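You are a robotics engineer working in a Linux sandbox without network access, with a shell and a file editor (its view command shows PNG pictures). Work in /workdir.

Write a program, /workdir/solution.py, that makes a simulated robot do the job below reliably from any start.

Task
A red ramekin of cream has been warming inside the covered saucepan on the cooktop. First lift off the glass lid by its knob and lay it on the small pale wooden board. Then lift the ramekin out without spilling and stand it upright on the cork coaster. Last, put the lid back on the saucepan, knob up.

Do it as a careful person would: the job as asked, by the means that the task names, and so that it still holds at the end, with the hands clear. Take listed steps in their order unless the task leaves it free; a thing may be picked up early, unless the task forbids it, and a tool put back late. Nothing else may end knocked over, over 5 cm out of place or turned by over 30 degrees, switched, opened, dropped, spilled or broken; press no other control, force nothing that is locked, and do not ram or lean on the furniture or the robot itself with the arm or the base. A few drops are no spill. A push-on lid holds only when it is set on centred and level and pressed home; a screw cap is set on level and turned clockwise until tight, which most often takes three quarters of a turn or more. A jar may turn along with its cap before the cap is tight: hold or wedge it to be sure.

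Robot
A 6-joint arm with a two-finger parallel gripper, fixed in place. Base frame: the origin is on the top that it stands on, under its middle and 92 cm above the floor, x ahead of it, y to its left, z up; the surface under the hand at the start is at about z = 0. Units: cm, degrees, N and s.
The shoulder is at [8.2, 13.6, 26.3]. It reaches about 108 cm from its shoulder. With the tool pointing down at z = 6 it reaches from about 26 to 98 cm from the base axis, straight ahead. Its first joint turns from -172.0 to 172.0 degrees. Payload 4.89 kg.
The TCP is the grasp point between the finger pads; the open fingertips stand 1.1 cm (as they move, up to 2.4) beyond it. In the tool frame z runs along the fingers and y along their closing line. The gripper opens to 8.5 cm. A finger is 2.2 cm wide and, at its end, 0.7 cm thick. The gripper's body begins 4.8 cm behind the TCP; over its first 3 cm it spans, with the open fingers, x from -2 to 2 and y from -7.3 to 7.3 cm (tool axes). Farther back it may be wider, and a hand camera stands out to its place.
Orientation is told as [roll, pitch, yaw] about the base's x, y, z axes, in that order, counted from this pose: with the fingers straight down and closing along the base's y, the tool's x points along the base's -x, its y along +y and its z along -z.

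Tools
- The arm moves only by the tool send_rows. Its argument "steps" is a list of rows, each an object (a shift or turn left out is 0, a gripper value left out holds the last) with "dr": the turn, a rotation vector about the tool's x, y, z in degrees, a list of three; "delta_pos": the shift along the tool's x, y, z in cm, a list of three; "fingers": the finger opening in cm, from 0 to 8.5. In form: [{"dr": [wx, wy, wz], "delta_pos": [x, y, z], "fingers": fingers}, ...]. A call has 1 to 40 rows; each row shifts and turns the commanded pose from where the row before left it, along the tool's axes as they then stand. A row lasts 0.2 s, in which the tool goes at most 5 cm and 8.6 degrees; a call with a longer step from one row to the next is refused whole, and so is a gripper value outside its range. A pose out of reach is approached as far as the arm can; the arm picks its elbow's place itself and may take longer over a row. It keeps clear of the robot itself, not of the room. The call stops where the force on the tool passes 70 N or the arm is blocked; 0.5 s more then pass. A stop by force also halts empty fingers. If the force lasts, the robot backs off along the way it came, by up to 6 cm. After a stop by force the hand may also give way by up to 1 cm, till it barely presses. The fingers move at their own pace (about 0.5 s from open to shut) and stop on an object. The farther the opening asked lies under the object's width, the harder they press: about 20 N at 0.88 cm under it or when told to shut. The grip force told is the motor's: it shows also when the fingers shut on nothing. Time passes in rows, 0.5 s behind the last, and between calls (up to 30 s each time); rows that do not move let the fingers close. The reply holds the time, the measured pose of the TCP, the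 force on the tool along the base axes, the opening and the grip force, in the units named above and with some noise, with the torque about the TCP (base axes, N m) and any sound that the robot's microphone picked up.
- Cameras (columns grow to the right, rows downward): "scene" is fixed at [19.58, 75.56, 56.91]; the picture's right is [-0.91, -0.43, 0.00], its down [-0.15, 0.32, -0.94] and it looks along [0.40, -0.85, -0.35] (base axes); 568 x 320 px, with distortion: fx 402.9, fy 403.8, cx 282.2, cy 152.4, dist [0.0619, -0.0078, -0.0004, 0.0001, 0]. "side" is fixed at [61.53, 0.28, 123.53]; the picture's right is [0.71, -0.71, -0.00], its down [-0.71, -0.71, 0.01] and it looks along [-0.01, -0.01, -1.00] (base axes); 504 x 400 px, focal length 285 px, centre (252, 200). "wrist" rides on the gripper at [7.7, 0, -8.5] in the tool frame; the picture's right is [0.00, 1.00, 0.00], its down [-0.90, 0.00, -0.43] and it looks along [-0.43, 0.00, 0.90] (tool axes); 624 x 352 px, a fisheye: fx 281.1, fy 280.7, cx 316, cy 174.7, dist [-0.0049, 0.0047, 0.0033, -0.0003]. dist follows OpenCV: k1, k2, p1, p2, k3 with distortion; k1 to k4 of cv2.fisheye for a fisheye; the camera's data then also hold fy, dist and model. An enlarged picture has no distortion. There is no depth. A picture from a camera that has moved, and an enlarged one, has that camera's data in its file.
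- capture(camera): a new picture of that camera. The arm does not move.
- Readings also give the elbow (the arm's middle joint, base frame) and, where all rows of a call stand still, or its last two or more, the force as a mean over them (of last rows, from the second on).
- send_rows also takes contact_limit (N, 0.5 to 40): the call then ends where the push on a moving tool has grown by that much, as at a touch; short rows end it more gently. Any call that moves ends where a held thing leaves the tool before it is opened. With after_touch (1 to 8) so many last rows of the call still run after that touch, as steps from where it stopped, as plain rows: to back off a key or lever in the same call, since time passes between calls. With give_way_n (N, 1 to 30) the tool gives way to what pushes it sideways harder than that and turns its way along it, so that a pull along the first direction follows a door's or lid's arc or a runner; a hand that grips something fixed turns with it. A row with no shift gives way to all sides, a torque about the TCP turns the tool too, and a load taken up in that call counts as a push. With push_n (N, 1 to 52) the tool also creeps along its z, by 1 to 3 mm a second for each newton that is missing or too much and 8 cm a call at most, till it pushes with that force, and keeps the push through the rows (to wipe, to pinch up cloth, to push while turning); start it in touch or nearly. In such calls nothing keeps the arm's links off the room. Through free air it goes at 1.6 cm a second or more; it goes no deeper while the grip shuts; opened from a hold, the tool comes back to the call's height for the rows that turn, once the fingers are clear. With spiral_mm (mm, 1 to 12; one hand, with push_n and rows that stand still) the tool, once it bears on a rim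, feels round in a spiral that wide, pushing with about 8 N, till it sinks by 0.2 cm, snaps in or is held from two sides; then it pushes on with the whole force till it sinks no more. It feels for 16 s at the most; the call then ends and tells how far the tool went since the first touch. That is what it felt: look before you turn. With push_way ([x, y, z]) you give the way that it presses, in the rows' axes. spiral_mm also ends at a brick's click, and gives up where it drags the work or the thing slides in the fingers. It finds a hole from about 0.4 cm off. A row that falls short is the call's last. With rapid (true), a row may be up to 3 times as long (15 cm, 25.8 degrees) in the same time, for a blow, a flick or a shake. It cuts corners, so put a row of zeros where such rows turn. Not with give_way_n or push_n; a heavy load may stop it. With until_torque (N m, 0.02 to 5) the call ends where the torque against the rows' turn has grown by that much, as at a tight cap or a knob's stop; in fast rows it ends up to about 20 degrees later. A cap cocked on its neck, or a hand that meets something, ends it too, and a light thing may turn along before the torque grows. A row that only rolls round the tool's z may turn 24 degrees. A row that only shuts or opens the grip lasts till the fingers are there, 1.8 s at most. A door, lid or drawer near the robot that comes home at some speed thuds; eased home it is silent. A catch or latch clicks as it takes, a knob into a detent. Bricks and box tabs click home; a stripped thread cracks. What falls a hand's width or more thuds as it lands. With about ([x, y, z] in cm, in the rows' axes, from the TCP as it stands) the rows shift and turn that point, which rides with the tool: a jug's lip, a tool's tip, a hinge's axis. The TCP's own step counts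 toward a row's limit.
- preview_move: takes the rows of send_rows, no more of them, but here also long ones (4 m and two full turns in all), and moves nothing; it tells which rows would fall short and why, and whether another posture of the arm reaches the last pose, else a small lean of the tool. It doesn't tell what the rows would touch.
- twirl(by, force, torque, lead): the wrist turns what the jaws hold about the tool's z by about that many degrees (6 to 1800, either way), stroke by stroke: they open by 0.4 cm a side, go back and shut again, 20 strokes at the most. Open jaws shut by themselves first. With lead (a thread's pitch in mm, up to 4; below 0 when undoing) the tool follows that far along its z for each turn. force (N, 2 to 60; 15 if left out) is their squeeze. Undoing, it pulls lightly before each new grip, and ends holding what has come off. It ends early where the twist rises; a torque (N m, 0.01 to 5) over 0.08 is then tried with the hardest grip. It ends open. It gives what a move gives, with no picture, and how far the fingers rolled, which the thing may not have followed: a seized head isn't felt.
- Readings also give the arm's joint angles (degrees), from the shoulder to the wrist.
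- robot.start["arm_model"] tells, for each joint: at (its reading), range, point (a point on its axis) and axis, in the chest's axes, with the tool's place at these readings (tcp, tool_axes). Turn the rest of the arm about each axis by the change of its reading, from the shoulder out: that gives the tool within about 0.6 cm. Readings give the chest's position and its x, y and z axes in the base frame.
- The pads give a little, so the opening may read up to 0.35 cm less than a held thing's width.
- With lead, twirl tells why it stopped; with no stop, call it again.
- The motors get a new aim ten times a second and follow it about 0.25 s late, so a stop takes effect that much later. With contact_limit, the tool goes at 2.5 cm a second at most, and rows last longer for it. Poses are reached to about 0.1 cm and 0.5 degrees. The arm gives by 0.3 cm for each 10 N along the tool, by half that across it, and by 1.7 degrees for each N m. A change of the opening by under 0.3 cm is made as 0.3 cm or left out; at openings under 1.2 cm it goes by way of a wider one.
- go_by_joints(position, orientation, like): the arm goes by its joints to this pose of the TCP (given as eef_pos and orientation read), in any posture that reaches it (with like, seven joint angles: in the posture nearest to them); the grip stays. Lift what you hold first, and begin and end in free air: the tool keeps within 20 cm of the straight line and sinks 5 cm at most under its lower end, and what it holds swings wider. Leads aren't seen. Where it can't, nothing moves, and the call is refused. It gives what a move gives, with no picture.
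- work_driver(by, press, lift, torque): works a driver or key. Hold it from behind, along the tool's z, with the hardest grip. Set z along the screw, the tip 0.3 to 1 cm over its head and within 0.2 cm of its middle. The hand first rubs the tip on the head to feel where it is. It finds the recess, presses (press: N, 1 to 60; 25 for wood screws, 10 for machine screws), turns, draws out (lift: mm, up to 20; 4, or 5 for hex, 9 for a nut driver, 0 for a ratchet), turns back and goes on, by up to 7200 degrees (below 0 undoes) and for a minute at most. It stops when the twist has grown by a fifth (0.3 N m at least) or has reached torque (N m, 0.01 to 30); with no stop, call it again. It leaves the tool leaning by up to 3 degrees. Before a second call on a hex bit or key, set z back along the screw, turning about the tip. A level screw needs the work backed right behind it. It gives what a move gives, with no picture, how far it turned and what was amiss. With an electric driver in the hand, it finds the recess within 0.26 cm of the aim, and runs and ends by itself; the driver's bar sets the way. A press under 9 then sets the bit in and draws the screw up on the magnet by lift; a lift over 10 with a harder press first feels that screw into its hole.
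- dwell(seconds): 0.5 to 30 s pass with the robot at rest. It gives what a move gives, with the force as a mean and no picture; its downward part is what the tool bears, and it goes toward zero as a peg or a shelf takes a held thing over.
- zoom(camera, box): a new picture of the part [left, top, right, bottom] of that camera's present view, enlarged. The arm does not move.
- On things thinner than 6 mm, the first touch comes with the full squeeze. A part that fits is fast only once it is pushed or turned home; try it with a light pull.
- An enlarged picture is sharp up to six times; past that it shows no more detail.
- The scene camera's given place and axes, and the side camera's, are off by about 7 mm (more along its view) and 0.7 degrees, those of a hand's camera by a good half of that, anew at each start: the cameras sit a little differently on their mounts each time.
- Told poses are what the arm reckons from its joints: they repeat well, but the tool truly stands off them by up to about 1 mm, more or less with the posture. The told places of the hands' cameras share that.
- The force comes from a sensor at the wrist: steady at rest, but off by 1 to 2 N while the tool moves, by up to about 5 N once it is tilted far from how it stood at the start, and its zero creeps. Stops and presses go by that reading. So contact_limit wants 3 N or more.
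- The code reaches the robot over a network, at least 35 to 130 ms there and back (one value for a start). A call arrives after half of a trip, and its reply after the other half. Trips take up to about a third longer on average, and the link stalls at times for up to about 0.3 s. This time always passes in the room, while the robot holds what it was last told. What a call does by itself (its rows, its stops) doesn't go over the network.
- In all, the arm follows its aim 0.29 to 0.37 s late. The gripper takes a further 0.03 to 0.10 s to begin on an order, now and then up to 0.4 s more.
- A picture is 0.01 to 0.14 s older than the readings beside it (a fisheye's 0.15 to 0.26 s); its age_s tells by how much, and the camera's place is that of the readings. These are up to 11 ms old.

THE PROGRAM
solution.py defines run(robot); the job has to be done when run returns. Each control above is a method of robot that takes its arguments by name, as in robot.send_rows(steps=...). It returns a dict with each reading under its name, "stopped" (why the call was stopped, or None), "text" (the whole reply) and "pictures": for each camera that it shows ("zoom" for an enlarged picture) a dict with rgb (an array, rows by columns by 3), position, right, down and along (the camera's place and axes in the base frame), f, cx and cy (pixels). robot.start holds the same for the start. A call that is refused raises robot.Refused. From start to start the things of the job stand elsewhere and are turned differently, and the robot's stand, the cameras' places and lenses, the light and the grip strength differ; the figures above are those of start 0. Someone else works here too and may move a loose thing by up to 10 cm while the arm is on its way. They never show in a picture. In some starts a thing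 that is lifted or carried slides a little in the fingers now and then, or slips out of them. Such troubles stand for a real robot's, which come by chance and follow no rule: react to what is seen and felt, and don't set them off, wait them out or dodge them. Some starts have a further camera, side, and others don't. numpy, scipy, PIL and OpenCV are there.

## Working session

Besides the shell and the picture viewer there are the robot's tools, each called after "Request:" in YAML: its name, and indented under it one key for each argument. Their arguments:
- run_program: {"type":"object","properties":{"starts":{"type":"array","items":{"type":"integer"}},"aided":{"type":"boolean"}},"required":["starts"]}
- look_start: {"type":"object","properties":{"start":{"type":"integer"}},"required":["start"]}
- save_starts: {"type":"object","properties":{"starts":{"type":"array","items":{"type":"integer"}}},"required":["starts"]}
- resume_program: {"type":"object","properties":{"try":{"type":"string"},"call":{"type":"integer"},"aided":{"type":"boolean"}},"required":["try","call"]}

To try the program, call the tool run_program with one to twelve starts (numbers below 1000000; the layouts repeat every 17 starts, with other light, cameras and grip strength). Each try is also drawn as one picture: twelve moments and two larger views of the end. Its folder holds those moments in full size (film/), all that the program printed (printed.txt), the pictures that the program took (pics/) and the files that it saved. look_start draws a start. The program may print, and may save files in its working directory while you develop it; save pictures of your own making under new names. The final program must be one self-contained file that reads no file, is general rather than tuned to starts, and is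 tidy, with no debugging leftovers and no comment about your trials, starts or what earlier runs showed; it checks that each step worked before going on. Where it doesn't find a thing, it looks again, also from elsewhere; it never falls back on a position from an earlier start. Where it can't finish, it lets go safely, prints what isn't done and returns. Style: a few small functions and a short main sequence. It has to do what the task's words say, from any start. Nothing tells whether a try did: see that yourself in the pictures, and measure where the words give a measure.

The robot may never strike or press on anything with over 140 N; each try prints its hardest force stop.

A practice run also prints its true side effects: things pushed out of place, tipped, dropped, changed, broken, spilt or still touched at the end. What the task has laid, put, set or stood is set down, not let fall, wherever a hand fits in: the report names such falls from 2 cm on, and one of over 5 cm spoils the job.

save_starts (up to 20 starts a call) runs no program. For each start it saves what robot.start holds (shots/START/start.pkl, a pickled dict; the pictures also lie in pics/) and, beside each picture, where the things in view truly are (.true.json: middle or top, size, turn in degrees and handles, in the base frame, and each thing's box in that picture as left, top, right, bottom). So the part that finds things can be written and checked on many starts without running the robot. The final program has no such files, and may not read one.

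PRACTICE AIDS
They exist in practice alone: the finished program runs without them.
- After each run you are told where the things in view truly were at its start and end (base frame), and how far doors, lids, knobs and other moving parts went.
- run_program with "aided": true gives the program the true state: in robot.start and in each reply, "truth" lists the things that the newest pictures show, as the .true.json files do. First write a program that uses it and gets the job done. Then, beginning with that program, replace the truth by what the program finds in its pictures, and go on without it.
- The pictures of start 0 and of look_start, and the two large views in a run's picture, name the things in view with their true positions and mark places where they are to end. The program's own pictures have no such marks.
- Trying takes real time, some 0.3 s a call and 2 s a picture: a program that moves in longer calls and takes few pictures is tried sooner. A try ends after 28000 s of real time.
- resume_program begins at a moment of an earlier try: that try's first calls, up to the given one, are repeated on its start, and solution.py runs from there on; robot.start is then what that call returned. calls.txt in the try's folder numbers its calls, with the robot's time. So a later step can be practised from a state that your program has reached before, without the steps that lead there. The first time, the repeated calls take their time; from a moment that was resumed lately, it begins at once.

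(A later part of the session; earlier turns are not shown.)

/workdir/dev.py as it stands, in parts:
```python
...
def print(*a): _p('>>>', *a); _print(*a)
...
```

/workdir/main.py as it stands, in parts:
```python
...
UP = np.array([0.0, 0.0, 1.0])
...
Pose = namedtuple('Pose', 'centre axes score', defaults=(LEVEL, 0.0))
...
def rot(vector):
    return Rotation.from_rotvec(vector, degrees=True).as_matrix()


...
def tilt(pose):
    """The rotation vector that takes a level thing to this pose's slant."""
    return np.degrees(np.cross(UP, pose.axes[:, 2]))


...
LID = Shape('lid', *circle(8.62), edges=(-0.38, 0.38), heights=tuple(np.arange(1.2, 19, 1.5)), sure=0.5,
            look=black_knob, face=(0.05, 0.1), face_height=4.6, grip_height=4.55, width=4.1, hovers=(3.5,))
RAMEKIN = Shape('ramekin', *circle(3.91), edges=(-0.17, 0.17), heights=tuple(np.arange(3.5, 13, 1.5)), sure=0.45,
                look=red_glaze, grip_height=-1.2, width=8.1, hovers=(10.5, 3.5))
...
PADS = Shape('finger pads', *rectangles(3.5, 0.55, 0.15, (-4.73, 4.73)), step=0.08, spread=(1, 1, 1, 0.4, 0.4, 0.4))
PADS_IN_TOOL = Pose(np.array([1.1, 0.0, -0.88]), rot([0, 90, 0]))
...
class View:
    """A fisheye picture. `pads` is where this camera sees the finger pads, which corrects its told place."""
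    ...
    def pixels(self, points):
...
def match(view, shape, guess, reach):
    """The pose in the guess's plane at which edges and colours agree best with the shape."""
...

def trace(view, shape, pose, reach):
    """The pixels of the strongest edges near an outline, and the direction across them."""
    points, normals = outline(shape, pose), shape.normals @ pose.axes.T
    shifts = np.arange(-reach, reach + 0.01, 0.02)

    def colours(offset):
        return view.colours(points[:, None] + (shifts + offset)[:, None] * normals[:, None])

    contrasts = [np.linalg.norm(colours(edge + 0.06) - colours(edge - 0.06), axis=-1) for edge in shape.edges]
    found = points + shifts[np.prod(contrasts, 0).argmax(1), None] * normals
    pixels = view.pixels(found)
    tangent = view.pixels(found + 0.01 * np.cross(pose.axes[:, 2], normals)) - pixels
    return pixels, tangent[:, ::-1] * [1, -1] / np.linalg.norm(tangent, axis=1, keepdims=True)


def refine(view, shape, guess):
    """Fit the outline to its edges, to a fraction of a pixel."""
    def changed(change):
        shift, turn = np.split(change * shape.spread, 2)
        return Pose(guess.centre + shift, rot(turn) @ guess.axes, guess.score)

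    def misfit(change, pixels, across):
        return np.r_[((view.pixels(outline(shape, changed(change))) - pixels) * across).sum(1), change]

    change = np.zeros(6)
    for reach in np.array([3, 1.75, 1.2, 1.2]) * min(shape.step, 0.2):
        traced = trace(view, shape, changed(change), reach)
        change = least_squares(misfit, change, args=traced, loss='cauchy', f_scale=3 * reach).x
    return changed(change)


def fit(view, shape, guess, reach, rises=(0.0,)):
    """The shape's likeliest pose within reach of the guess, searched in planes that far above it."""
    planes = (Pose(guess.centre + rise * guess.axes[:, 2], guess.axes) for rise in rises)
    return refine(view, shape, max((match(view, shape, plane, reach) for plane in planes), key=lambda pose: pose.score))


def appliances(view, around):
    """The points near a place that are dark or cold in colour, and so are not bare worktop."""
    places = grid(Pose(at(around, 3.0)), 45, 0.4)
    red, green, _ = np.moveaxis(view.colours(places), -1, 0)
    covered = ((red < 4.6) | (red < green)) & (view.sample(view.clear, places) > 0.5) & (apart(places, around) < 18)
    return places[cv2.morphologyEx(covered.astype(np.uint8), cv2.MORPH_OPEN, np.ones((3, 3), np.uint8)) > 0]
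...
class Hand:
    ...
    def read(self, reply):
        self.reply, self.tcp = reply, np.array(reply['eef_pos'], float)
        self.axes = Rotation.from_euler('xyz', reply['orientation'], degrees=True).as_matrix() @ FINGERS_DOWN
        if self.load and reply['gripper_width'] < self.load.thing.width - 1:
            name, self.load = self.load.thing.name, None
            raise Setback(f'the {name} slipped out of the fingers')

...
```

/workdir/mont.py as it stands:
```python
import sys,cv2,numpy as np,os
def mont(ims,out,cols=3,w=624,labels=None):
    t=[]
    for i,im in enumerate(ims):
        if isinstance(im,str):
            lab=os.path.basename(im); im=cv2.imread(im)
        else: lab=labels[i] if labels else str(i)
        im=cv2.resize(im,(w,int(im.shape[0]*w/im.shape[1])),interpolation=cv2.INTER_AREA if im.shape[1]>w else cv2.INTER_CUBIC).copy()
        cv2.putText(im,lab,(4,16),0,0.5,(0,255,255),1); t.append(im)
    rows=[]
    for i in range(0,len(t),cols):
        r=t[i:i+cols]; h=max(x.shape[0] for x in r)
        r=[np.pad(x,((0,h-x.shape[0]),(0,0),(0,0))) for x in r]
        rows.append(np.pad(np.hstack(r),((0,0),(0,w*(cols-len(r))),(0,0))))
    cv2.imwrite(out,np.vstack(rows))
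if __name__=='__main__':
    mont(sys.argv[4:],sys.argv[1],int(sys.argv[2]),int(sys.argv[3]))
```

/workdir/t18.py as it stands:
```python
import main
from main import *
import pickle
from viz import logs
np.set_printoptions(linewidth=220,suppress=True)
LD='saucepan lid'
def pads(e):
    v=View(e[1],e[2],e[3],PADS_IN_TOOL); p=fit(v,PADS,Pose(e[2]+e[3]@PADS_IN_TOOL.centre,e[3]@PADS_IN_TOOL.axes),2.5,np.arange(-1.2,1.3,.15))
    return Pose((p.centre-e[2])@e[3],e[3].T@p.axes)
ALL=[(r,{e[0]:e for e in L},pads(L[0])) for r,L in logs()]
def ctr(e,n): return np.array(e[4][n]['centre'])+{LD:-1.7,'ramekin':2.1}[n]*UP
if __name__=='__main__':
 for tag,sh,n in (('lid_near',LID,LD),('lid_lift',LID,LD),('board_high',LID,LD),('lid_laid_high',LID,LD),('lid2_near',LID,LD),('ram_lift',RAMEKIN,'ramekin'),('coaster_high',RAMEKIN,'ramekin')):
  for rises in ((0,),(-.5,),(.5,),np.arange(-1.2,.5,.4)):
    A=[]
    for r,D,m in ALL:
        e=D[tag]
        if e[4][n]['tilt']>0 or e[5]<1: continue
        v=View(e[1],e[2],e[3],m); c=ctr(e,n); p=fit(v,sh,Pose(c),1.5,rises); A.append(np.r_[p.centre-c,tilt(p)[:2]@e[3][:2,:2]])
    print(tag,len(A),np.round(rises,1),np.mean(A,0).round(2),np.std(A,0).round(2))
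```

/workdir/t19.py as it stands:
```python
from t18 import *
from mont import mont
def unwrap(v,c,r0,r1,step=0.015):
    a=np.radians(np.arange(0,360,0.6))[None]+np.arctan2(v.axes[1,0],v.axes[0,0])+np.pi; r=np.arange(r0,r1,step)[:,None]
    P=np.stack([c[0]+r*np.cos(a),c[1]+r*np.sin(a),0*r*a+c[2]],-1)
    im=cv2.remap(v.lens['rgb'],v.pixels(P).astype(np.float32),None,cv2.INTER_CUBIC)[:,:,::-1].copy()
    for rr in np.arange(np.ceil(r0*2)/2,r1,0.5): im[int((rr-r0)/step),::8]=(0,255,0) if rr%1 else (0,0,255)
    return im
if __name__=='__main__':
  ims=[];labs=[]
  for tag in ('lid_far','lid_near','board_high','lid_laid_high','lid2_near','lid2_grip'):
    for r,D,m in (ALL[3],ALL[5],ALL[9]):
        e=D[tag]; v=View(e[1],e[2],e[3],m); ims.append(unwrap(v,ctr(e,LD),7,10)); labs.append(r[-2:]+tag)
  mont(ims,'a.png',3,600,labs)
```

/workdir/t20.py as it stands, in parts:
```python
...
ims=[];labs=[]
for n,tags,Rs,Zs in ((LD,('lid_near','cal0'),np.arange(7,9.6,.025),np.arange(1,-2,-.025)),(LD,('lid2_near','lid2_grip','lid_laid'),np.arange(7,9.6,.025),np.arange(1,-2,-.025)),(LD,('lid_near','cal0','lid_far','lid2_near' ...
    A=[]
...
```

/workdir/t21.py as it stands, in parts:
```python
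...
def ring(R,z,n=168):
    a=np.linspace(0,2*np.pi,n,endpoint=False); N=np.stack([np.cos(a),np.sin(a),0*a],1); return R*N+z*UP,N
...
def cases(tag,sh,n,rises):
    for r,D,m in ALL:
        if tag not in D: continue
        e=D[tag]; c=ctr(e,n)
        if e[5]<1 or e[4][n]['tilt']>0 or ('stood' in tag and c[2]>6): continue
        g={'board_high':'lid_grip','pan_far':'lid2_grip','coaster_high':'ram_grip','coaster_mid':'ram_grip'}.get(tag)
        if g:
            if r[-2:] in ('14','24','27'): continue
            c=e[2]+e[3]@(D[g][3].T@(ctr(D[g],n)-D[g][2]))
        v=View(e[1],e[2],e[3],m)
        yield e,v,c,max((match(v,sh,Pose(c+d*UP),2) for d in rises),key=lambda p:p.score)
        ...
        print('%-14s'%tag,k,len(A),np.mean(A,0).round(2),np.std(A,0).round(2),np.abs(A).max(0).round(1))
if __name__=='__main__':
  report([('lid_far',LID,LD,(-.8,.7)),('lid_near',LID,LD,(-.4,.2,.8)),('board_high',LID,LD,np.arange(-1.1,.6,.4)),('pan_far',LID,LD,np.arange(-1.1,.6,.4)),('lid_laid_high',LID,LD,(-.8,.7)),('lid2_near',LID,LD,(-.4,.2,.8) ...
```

```bash
cd /workdir && cat > t22.py <<'E'
from t21 import *
from scipy.optimize import minimize
from scipy.ndimage import map_coordinates
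import time
def field(v,blur,mode):
    im=cv2.GaussianBlur(v.image,(0,0),blur) if blur else v.image
    dy,dx=np.gradient(im,axis=(0,1)); f=((dx+1j*dy)**2).sum(-1)
    return f/(np.abs(f)+mode**2) if mode>0 else f/(np.abs(f)+1e-4)**(-mode)
def polish(v,curves,guess,spread,mode,blurs):
    P=np.vstack([c[0] for c in curves]); T=np.cross(UP,np.vstack([c[1] for c in curves]))
    free=np.nonzero(spread)[0]
    def changed(ch):
        c=np.zeros(6); c[free]=ch; s,t=np.split(c*spread,2); return Pose(guess.centre+s,rot(t)@guess.axes,guess.score)
    def cost(ch,F):
        p=changed(ch); px,q=v.pixels(p.centre+np.stack([P,P+.01*T])@p.axes.T); t=(q-px)@[1,-1j]
        return (map_coordinates(F,px.T[::-1],order=1)*(t/abs(t))**2).real.mean()
    ch=np.zeros(len(free))
    for b,size in blurs:
        r=minimize(cost,ch,args=(field(v,b,mode),),method='Nelder-Mead',options=dict(initial_simplex=ch+size*np.vstack([np.eye(len(free)),-np.ones(len(free))*.5]),xatol=.01,fatol=1e-3)); ch=r.x
    return changed(ch),r.fun
SP=np.array([1,1,2,15,15,0])
def report(tests,VAR):
  for tag,sh,n,rises in tests:
    CS=list(cases(tag,sh,n,rises))
    for k,(cv,mode,blurs) in VAR.items():
        A=[];t0=time.time()
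        for e,v,c,g in CS:
            p,s=polish(v,cv,g,SP,mode,blurs); H=rot(np.degrees(np.arctan2(-e[3][0,1],e[3][1,1]))*UP)
            A.append(np.r_[(p.centre-c)@H,(tilt(p)@H)[:2]])
        print('%-14s'%tag,k,len(A),np.mean(A,0).round(2),np.std(A,0).round(2),np.abs(A).max(0).round(1),'%.2fs'%((time.time()-t0)/len(A)))
M3=[ring(9.07,-.27),ring(8.25,.1),ring(2.05,4.15,84)]; M4=M3+[ring(8.1,-.45)]
VAR={'3 .1':(M3,.1,[(0,.3),(0,.1)]),'3 .1b':(M3,.1,[(1.5,.3),(0,.1)]),'4 .1':(M4,.1,[(0,.3),(0,.1)]),'4 .1b':(M4,.1,[(1.5,.3),(0,.1)]),'4 sq':(M4,-.75,[(0,.3),(0,.1)])}
if __name__=='__main__':
  report([('lid_far',LID,LD,(-.8,.7)),('lid_near',LID,LD,(-.4,.2,.8)),('board_high',LID,LD,np.arange(-1.1,.6,.4)),('pan_far',LID,LD,np.arange(-1.1,.6,.4)),('lid_laid_high',LID,LD,(-.8,.7)),('lid2_near',LID,LD,(-.4,.2,.8))],VAR)
E
python3 t22.py
```

```text
lid_far        3 .1 15 [ 0.11  0.07 -0.02  0.47 -0.74] [0.09 0.1  0.1  0.54 1.02] [0.2 0.2 0.2 1.4 2.8] 0.11s
lid_far        3 .1b 15 [ 0.12  0.08 -0.02  0.63 -1.02] [0.09 0.11 0.09 0.24 0.41] [0.2 0.2 0.3 1.  1.6] 0.12s
lid_far        4 .1 15 [ 0.19  0.07 -0.08  0.43 -0.93] [0.1  0.11 0.07 0.15 0.42] [0.3 0.2 0.3 0.7 1.4] 0.12s
lid_far        4 .1b 15 [ 0.19  0.07 -0.08  0.4  -0.95] [0.09 0.11 0.08 0.18 0.34] [0.3 0.2 0.3 0.6 1.4] 0.12s
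lid_far        4 sq 15 [ 0.12  0.07 -0.02  0.2  -0.74] [0.09 0.11 0.09 0.16 0.32] [0.2 0.2 0.2 0.4 1.2] 0.13s
lid_near       3 .1 15 [ 0.01  0.01 -0.07  0.28 -0.3 ] [0.06 0.09 0.18 0.9  0.3 ] [0.1 0.2 0.4 2.  0.8] 0.10s
lid_near       3 .1b 15 [ 0.01 -0.    0.03 -0.01 -0.12] [0.06 0.06 0.05 0.11 0.36] [0.1 0.1 0.1 0.3 0.8] 0.11s
lid_near       4 .1 15 [ 0.02 -0.01 -0.02  0.19 -0.46] [0.08 0.05 0.14 0.81 0.41] [0.1 0.1 0.5 3.2 1.5] 0.15s
lid_near       4 .1b 15 [ 0.02 -0.01  0.01 -0.02 -0.32] [0.07 0.05 0.05 0.12 0.35] [0.1 0.1 0.1 0.3 0.9] 0.15s
lid_near       4 sq 15 [ 0.   -0.01  0.01  0.06 -0.58] [0.06 0.05 0.05 0.12 0.31] [0.1 0.1 0.1 0.3 1. ] 0.14s
board_high     3 .1 7 [-0.03 -0.03 -0.26 -0.43 -0.46] [0.05 0.07 0.24 2.28 1.42] [0.1 0.2 0.7 5.4 3.3] 0.13s
board_high     3 .1b 7 [-0.01 -0.01 -0.04  0.19  1.12] [0.06 0.08 0.12 1.05 1.65] [0.1 0.1 0.3 2.7 4.9] 0.13s
board_high     4 .1 7 [-0.02  0.02 -0.16 -0.13 -0.96] [0.08 0.08 0.22 1.25 1.34] [0.2 0.1 0.5 2.7 3.3] 0.17s
board_high     4 .1b 7 [ 0.   -0.02  0.02 -0.1  -0.03] [0.05 0.09 0.13 0.39 0.14] [0.1 0.1 0.3 0.8 0.3] 0.15s
board_high     4 sq 7 [-0.02 -0.03 -0.15  0.41 -1.14] [0.06 0.1  0.24 0.99 1.33] [0.1 0.1 0.4 2.5 3.3] 0.16s
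pan_far        3 .1 8 [ 0.04  0.05 -0.03  0.54 -0.29] [0.07 0.1  0.18 0.68 0.7 ] [0.2 0.3 0.4 2.2 2.1] 0.12s
pan_far        3 .1b 8 [ 0.03  0.    0.02  0.02 -0.35] [0.06 0.06 0.13 0.77 0.86] [0.1 0.1 0.3 1.9 2.1] 0.15s
pan_far        4 .1 8 [ 0.06  0.    0.06  0.25 -0.16] [0.07 0.05 0.04 0.29 0.21] [0.1 0.1 0.1 0.7 0.6] 0.18s
pan_far        4 .1b 8 [ 0.06  0.    0.06  0.27 -0.19] [0.07 0.05 0.04 0.26 0.22] [0.1 0.1 0.1 0.7 0.7] 0.15s
pan_far        4 sq 8 [ 0.05  0.01  0.06  0.19 -0.27] [0.06 0.05 0.04 0.28 0.21] [0.1 0.1 0.1 0.7 0.8] 0.15s
lid_laid_high  3 .1 15 [-0.01 -0.06 -0.94 -0.95  2.67] [0.14 0.08 0.06 0.35 0.39] [0.4 0.2 1.  1.8 3.7] 0.12s
lid_laid_high  3 .1b 15 [-0.01 -0.06 -0.92 -0.98  2.78] [0.13 0.08 0.07 0.38 0.63] [0.4 0.2 1.  1.8 4.7] 0.12s
lid_laid_high  4 .1 15 [-0.02 -0.02 -0.21 -0.12  0.51] [0.13 0.09 0.17 0.62 0.76] [0.4 0.2 0.7 1.8 2.5] 0.10s
lid_laid_high  4 .1b 15 [-0.02 -0.04 -0.32 -0.54  0.85] [0.13 0.09 0.23 0.86 0.91] [0.4 0.2 0.7 2.  2.5] 0.10s
lid_laid_high  4 sq 15 [-0.01 -0.03 -0.28 -0.25  0.46] [0.13 0.08 0.22 0.56 0.9 ] [0.4 0.2 0.8 1.5 2.5] 0.09s
lid2_near      3 .1 15 [ 0.02 -0.02 -0.14 -0.13  0.89] [0.07 0.07 0.16 0.58 1.58] [0.2 0.2 0.5 2.1 3.3] 0.10s
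lid2_near      3 .1b 15 [ 0.02 -0.02 -0.17 -0.25  1.45] [0.08 0.06 0.11 0.46 1.71] [0.2 0.1 0.4 1.5 3.3] 0.09s
lid2_near      4 .1 15 [-0.   -0.01 -0.03  0.11 -0.47] [0.07 0.06 0.05 0.14 0.36] [0.2 0.1 0.1 0.3 0.9] 0.11s
lid2_near      4 .1b 15 [-0.01 -0.01 -0.03  0.12 -0.6 ] [0.07 0.06 0.05 0.15 0.22] [0.2 0.1 0.1 0.4 1. ] 0.12s
lid2_near      4 sq 15 [ 0.   -0.01 -0.04  0.12 -0.59] [0.07 0.06 0.04 0.13 0.21] [0.2 0.1 0.1 0.4 0.9] 0.12s
```

```bash
cd /workdir && cat > t23.py <<'E'
from t22 import *
import t22
R2=[ring(3.75,-.08),ring(4.12,-.08)]
B=[(1.5,.3),(0,.1)]; B2=[(1.0,.2),(0,.1)]
t22.SP=np.array([1,1,1,15,15,0])
RM='ramekin'
VAR={'2 .1':(R2,.1,B),'2 .1 nb':(R2,.1,[(0,.2),(0,.1)]),'2 .05':(R2,.05,B2),'2 sq':(R2,-.75,B2),'2b':([ring(3.74,0),ring(4.08,0)],.1,B2),'3':(R2+[ring(3.87,.17)],.1,B2)}
report([('ram_far',RAMEKIN,RM,(-.8,.7)),('ram_high',RAMEKIN,RM,(-.4,.2,.8)),('ram_near',RAMEKIN,RM,(-.4,.2,.8)),('ram_grip',RAMEKIN,RM,np.arange(-1.1,.6,.4)),('coaster_high',RAMEKIN,RM,np.arange(-1.1,.6,.4)),('ram_stood',RAMEKIN,RM,(-.4,.2,.8))],VAR)
from t19 import unwrap
from mont import mont
ims=[];labs=[]
for tag in ('ram_high','ram_near','ram_grip','coaster_high','ram_stood'):
    for r,D,m in (ALL[1],ALL[5],ALL[9]):
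        e=D[tag]; v=View(e[1],e[2],e[3],m); c=ctr(e,RM)
        if tag=='coaster_high': c=e[2]+e[3]@(D['ram_grip'][3].T@(ctr(D['ram_grip'],RM)-D['ram_grip'][2]))
        ims.append(unwrap(v,c,3,5,.0125)); labs.append(r[-2:]+tag)
mont(ims,'a.png',3,600,labs)
E
python3 t23.py
```

```text
ram_far        2 .1 15 [ 0.15  0.06 -0.24  1.    0.9 ] [0.29 0.11 0.34 0.93 1.17] [1.1 0.2 1.4 3.5 2.4] 0.12s
ram_far        2 .1 nb 15 [ 0.08  0.05 -0.16  0.94  1.1 ] [0.14 0.12 0.09 0.72 0.89] [0.3 0.2 0.3 2.1 2.9] 0.10s
ram_far        2 .05 15 [ 0.11  0.03 -0.22  0.9   0.93] [0.17 0.12 0.23 1.04 0.85] [0.3 0.2 0.5 2.2 2.3] 0.10s
ram_far        2 sq 15 [ 0.14  0.05 -0.26  0.49  0.43] [0.12 0.12 0.12 0.49 0.61] [0.3 0.3 0.5 1.5 1.5] 0.09s
ram_far        2b 15 [ 0.04  0.08 -0.2   1.29  0.79] [0.41 0.12 0.57 0.98 2.21] [1.1 0.3 1.7 3.3 5.2] 0.09s
ram_far        3 15 [ 0.02  0.09 -0.03  2.13  1.38] [0.4  0.14 0.53 1.9  1.75] [0.9 0.3 1.3 6.3 3.4] 0.12s
ram_high       2 .1 15 [-0.03  0.    0.    0.35  1.14] [0.06 0.06 0.08 0.3  0.41] [0.2 0.1 0.2 0.9 1.9] 0.07s
ram_high       2 .1 nb 15 [-0.04  0.    0.04  0.34  1.43] [0.06 0.06 0.09 0.33 0.46] [0.2 0.1 0.2 0.9 2.3] 0.07s
ram_high       2 .05 15 [-0.05  0.    0.04  0.1   1.44] [0.06 0.06 0.08 0.49 0.62] [0.2 0.1 0.2 0.9 2.7] 0.07s
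ram_high       2 sq 15 [-0.02  0.01 -0.02  0.31  1.04] [0.06 0.06 0.07 0.29 0.41] [0.1 0.1 0.2 0.8 1.8] 0.08s
ram_high       2b 15 [-0.1   0.    0.07  0.44  1.35] [0.06 0.06 0.07 0.43 0.51] [0.2 0.1 0.2 1.2 2.5] 0.07s
ram_high       3 15 [-0.07 -0.01  0.21  0.75  2.55] [0.06 0.06 0.16 0.56 0.69] [0.2 0.1 0.4 1.5 3.5] 0.11s
ram_near       2 .1 15 [-0.03 -0.02  0.03  0.14  0.14] [0.05 0.06 0.1  0.9  0.34] [0.1 0.1 0.3 3.1 0.8] 0.07s
ram_near       2 .1 nb 15 [-0.02 -0.01  0.    0.36  0.01] [0.05 0.06 0.07 0.28 0.32] [0.1 0.1 0.1 0.7 0.7] 0.07s
ram_near       2 .05 15 [-0.02 -0.01 -0.    0.29  0.06] [0.05 0.06 0.06 0.32 0.35] [0.1 0.1 0.1 0.8 0.8] 0.08s
ram_near       2 sq 15 [-0.01 -0.01  0.    0.4   0.04] [0.04 0.06 0.06 0.23 0.29] [0.1 0.1 0.1 0.7 0.7] 0.09s
ram_near       2b 15 [-0.08 -0.01  0.02  0.18  0.15] [0.05 0.06 0.1  0.93 0.35] [0.2 0.1 0.3 3.2 0.9] 0.10s
ram_near       3 15 [-0.02 -0.02  0.04  0.42  0.45] [0.05 0.06 0.07 0.29 0.36] [0.1 0.1 0.2 0.8 1.1] 0.11s
ram_grip       2 .1 15 [ 0.14  0.02 -0.09  0.46 -1.58] [0.23 0.08 0.22 1.27 1.39] [0.8 0.2 0.7 3.  4.8] 0.10s
ram_grip       2 .1 nb 15 [ 0.16  0.03 -0.1   0.37 -1.36] [0.27 0.08 0.25 1.16 1.78] [1.  0.3 0.7 2.8 6.1] 0.09s
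ram_grip       2 .05 15 [ 0.15  0.02 -0.13  0.22 -1.58] [0.26 0.06 0.29 0.68 1.17] [0.9 0.1 1.  2.6 5.4] 0.09s
ram_grip       2 sq 15 [ 0.16  0.05 -0.13 -0.01 -1.83] [0.2  0.1  0.18 0.28 1.  ] [0.7 0.3 0.6 0.5 4.3] 0.09s
ram_grip       2b 15 [ 0.09  0.03 -0.17  0.05 -1.  ] [0.22 0.06 0.29 0.72 1.08] [0.8 0.1 1.  2.5 2.3] 0.09s
ram_grip       3 15 [ 0.14  0.03 -0.11  0.31 -0.81] [0.27 0.07 0.3  0.64 1.08] [0.9 0.2 0.9 2.4 3.7] 0.11s
coaster_high   2 .1 5 [ 0.07  0.    0.02 -0.89 -0.57] [0.15 0.12 0.13 1.23 1.3 ] [0.3 0.2 0.2 2.5 2.5] 0.10s
coaster_high   2 .1 nb 5 [-0.   -0.07  0.04 -0.   -0.8 ] [0.1  0.09 0.1  1.35 0.69] [0.2 0.2 0.2 2.1 1.9] 0.09s
coaster_high   2 .05 5 [-0.02 -0.01  0.06  0.21 -0.47] [0.13 0.04 0.11 0.33 0.79] [0.3 0.1 0.3 0.8 1.5] 0.09s
coaster_high   2 sq 5 [ 0.   -0.01  0.07 -0.43 -0.43] [0.1  0.12 0.1  0.88 1.31] [0.2 0.2 0.2 2.2 2. ] 0.09s
coaster_high   2b 5 [-0.03 -0.05 -0.05  0.28 -1.22] [0.05 0.04 0.04 0.51 0.54] [0.1 0.1 0.1 0.9 2.2] 0.09s
coaster_high   3 5 [ 0.05 -0.02 -0.02  0.43 -0.53] [0.07 0.06 0.15 0.69 0.89] [0.2 0.1 0.3 1.6 1.6] 0.09s
ram_stood      2 .1 11 [ 0.02  0.02 -0.08 -0.6   1.  ] [0.07 0.06 0.07 0.66 1.7 ] [0.1 0.1 0.2 1.5 3.6] 0.10s
ram_stood      2 .1 nb 11 [ 0.02  0.02 -0.06 -0.63  1.21] [0.07 0.06 0.06 0.49 1.72] [0.1 0.1 0.2 1.3 3.7] 0.08s
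ram_stood      2 .05 11 [ 0.02  0.01 -0.1  -0.79  0.61] [0.06 0.07 0.07 0.69 1.72] [0.1 0.1 0.2 2.1 4.2] 0.09s
ram_stood      2 sq 11 [ 0.02  0.01 -0.07 -0.52  0.31] [0.07 0.06 0.07 0.97 2.63] [0.1 0.1 0.2 1.8 5.3] 0.10s
ram_stood      2b 11 [-0.01  0.01 -0.02  0.49  1.24] [0.07 0.06 0.14 2.57 1.62] [0.1 0.1 0.3 5.4 3.2] 0.08s
ram_stood      3 11 [ 0.05 -0.02 -0.07  0.29  1.55] [0.09 0.06 0.15 1.48 1.28] [0.2 0.1 0.3 4.2 3.3] 0.09s
```

View /workdir/a.png

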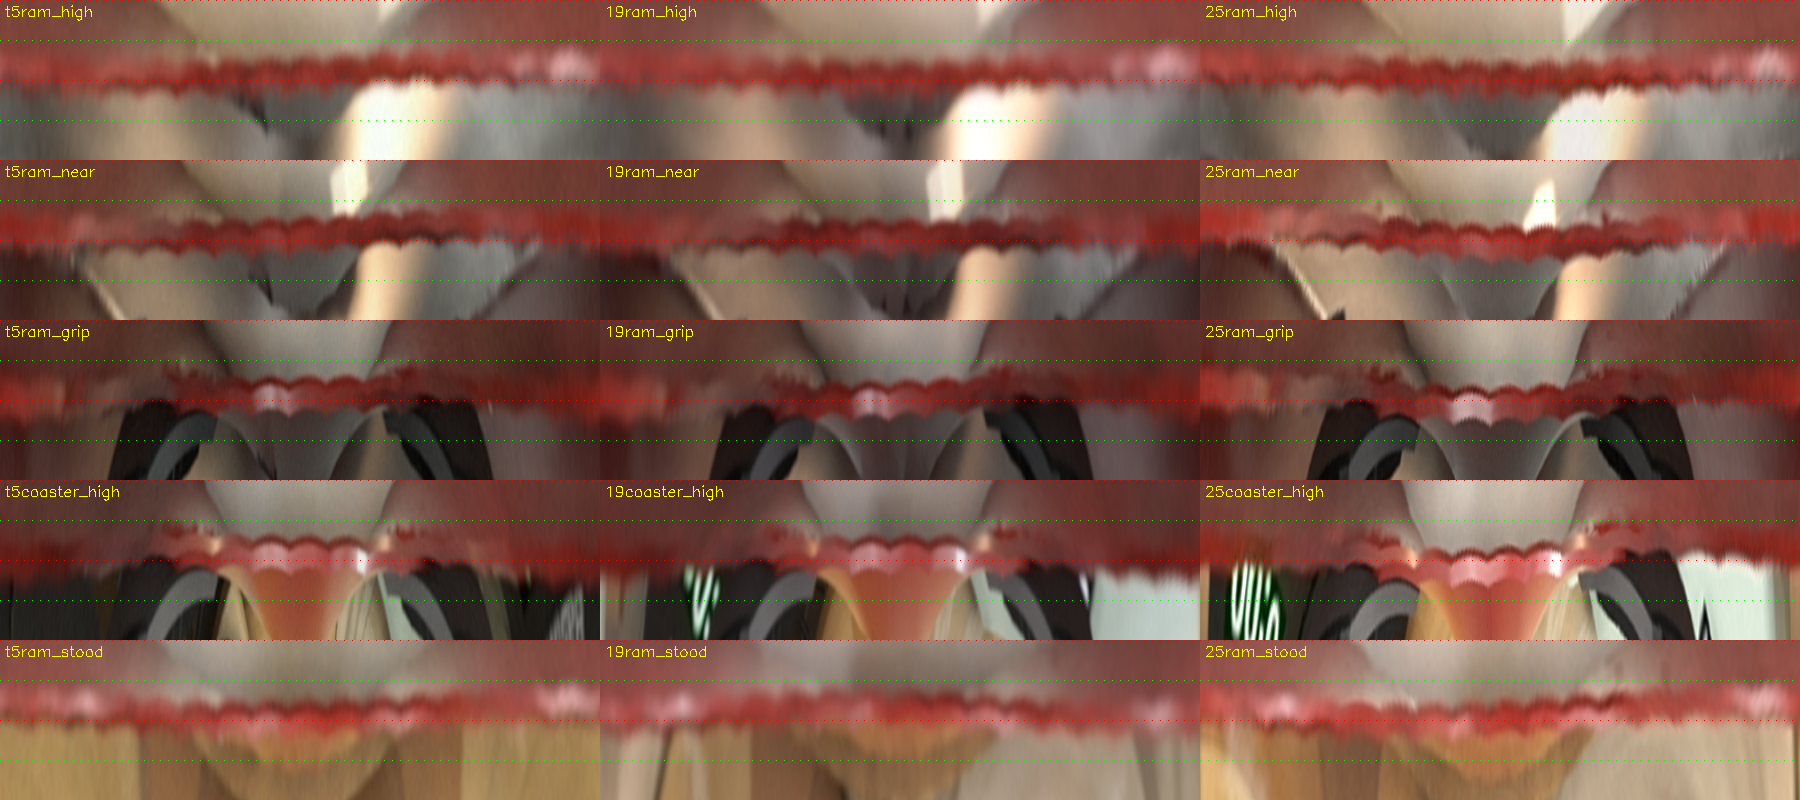

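```bash
cd /workdir && python3 - <<'E'
s=open('main.py').read()
a=s.index("def trace(view"); b=s.index("def fit(view")
s=s[:a]+'''def refine(view, shape, guess):
    """Shift and turn all the shape's edges until they lie on the picture's, to a fraction of a pixel."""
    free = np.diag(shape.spread)[np.flatnonzero(shape.spread)]
    points = shape.edge_points()
    onward = points + 0.01 * np.cross(UP, np.resize(shape.normals, points.shape))

    def changed(change):
        shift, turn = np.split(change @ free, 2)
        return Pose(guess.centre + shift, rot(turn) @ guess.axes, guess.score)

    def cost(change, edges):
        pose = changed(change)
        pixels, ahead = view.pixels(pose.centre + np.stack([points, onward]) @ pose.axes.T)
        along = (ahead - pixels) @ [1, -1j]
        agreement = -map_coordinates(edges, pixels.T[::-1], order=1) * (along / np.abs(along)) ** 2
        return PRIOR * change @ change - agreement.real.mean()

    change = np.zeros(len(free))
    for blur, size in BLURS:
        simplex = change + size * np.vstack([np.eye(len(free)), np.full(len(free), -0.5)])
        edges = edge_field(view.image, blur, 0.1).conj()
        change = minimize(cost, change, (edges,), 'Nelder-Mead',
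                          options={'initial_simplex': simplex, 'xatol': 0.01, 'fatol': 0.001}).x
    return changed(change)


'''+s[b:]
open('main_try.py','w').write(s)
E
cat > t24.py <<'E'
from t22 import *
import t22
def polish2(v,curves,guess,spread,mode,blurs,prior,anchor=None):
    P=np.vstack([c[0] for c in curves]); T=np.cross(UP,np.vstack([c[1] for c in curves]))
    free=np.diag(spread)[np.flatnonzero(spread)]
    def changed(ch):
        s,t=np.split(ch@free,2); return Pose(guess.centre+s,rot(t)@guess.axes,guess.score)
    def cost(ch,F):
        p=changed(ch); px,q=v.pixels(p.centre+np.stack([P,P+.01*T])@p.axes.T); t=(q-px)@[1,-1j]
        return (map_coordinates(F,px.T[::-1],order=1)*(t/abs(t))**2).real.mean()+prior*ch@ch
    ch=np.zeros(len(free))
    for b,size in blurs:
        r=minimize(cost,ch,args=(field(v,b,mode),),method='Nelder-Mead',options=dict(initial_simplex=ch+size*np.vstack([np.eye(len(free)),-np.ones(len(free))*.5]),xatol=.01,fatol=1e-3)); ch=r.x
    return changed(ch)._replace(score=-r.fun)
R2=[ring(3.75,-.08),ring(4.12,-.08)]; RM='ramekin'; B=[(1.2,.3),(0,.1)]
def mkpads(e,mode=.1,turn=.5,prior=.02):
    v=View(e[1],e[2],e[3],PADS_IN_TOOL); g=Pose(e[2]+e[3]@PADS_IN_TOOL.centre,e[3]@PADS_IN_TOOL.axes)
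    p=max((match(v,PADS,Pose(g.centre+d*g.axes[:,2],g.axes),2.5) for d in np.arange(-1.2,1.3,.15)),key=lambda p:p.score)
    p=polish2(v,[(PADS.points,PADS.normals)],p,np.array([.3,.3,.3,turn,turn,turn]),mode,B,prior)
    return Pose((p.centre-e[2])@e[3],e[3].T@p.axes)
def acc(ms,name):
    A=[]
    for (r,D,m0),m in zip(ALL,ms):
        o=[]
        for tag,sh,cv,n in (('lid_far',LID,M4,LD),('lid_near',LID,M4,LD),('ram_near',RAMEKIN,R2,RM),('ram_grip',RAMEKIN,R2,RM)):
            e=D[tag]; v=View(e[1],e[2],e[3],m); c=ctr(e,n); p=polish2(v,cv,match(v,sh,Pose(c),1.5),np.array([1,1,1,8,8,0]),.1,B,.02)
            o.append(p.centre-c if tag!='ram_grip' else [0,((p.centre-e[2])@e[3])[1],0])
        A.append(np.ravel(o))
    print(name,'mean',np.mean(A,0).round(2),'\n      std',np.std(A,0).round(3))
if __name__=='__main__':
  acc([m for r,D,m in ALL],'lsq')
  for mode,turn,prior in ((.1,0,.0),(.1,1,.02),(.1,2,.02),(.2,1,.02),(.2,2,.02),(.05,1,.02)):
    acc([mkpads(D['survey'],mode,turn,prior) for r,D,m in ALL],str((mode,turn,prior)))
E
python3 t24.py
```

```text
lsq mean [ 0.14  0.08 -0.04  0.01 -0.01  0.01 -0.03 -0.    0.04  0.    0.01  0.  ] 
      std [0.09  0.11  0.081 0.067 0.054 0.048 0.067 0.077 0.159 0.    0.036 0.   ]
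(0.1, 0, 0.0) mean [ 0.07 -0.01 -0.09 -0.03 -0.01  0.   -0.04 -0.01  0.    0.    0.02  0.  ] 
      std [0.118 0.127 0.106 0.075 0.065 0.055 0.043 0.068 0.067 0.    0.04  0.   ]
(0.1, 1, 0.02) mean [ 0.05 -0.02 -0.11 -0.04 -0.02  0.   -0.04 -0.02  0.    0.    0.02  0.  ] 
      std [0.087 0.12  0.083 0.074 0.059 0.053 0.048 0.064 0.067 0.    0.039 0.   ]
(0.1, 2, 0.02) mean [ 0.03 -0.01 -0.13 -0.04 -0.02  0.   -0.04 -0.02 -0.    0.    0.01  0.  ] 
      std [0.087 0.124 0.082 0.076 0.062 0.048 0.05  0.063 0.06  0.    0.037 0.   ]
(0.2, 1, 0.02) mean [ 0.07 -0.   -0.11 -0.03 -0.02  0.   -0.03 -0.02  0.01  0.    0.02  0.  ] 
      std [0.1   0.102 0.091 0.078 0.058 0.051 0.046 0.063 0.062 0.    0.039 0.   ]
(0.2, 2, 0.02) mean [ 0.06 -0.   -0.12 -0.02 -0.02  0.   -0.05 -0.01  0.03  0.    0.02  0.  ] 
      std [0.084 0.107 0.087 0.072 0.059 0.045 0.065 0.079 0.165 0.    0.035 0.   ]
(0.05, 1, 0.02) mean [ 0.04 -0.02 -0.11 -0.04 -0.02  0.01 -0.05 -0.02  0.    0.    0.02  0.  ] 
      std [0.095 0.129 0.091 0.075 0.062 0.052 0.046 0.065 0.066 0.    0.04  0.   ]
```

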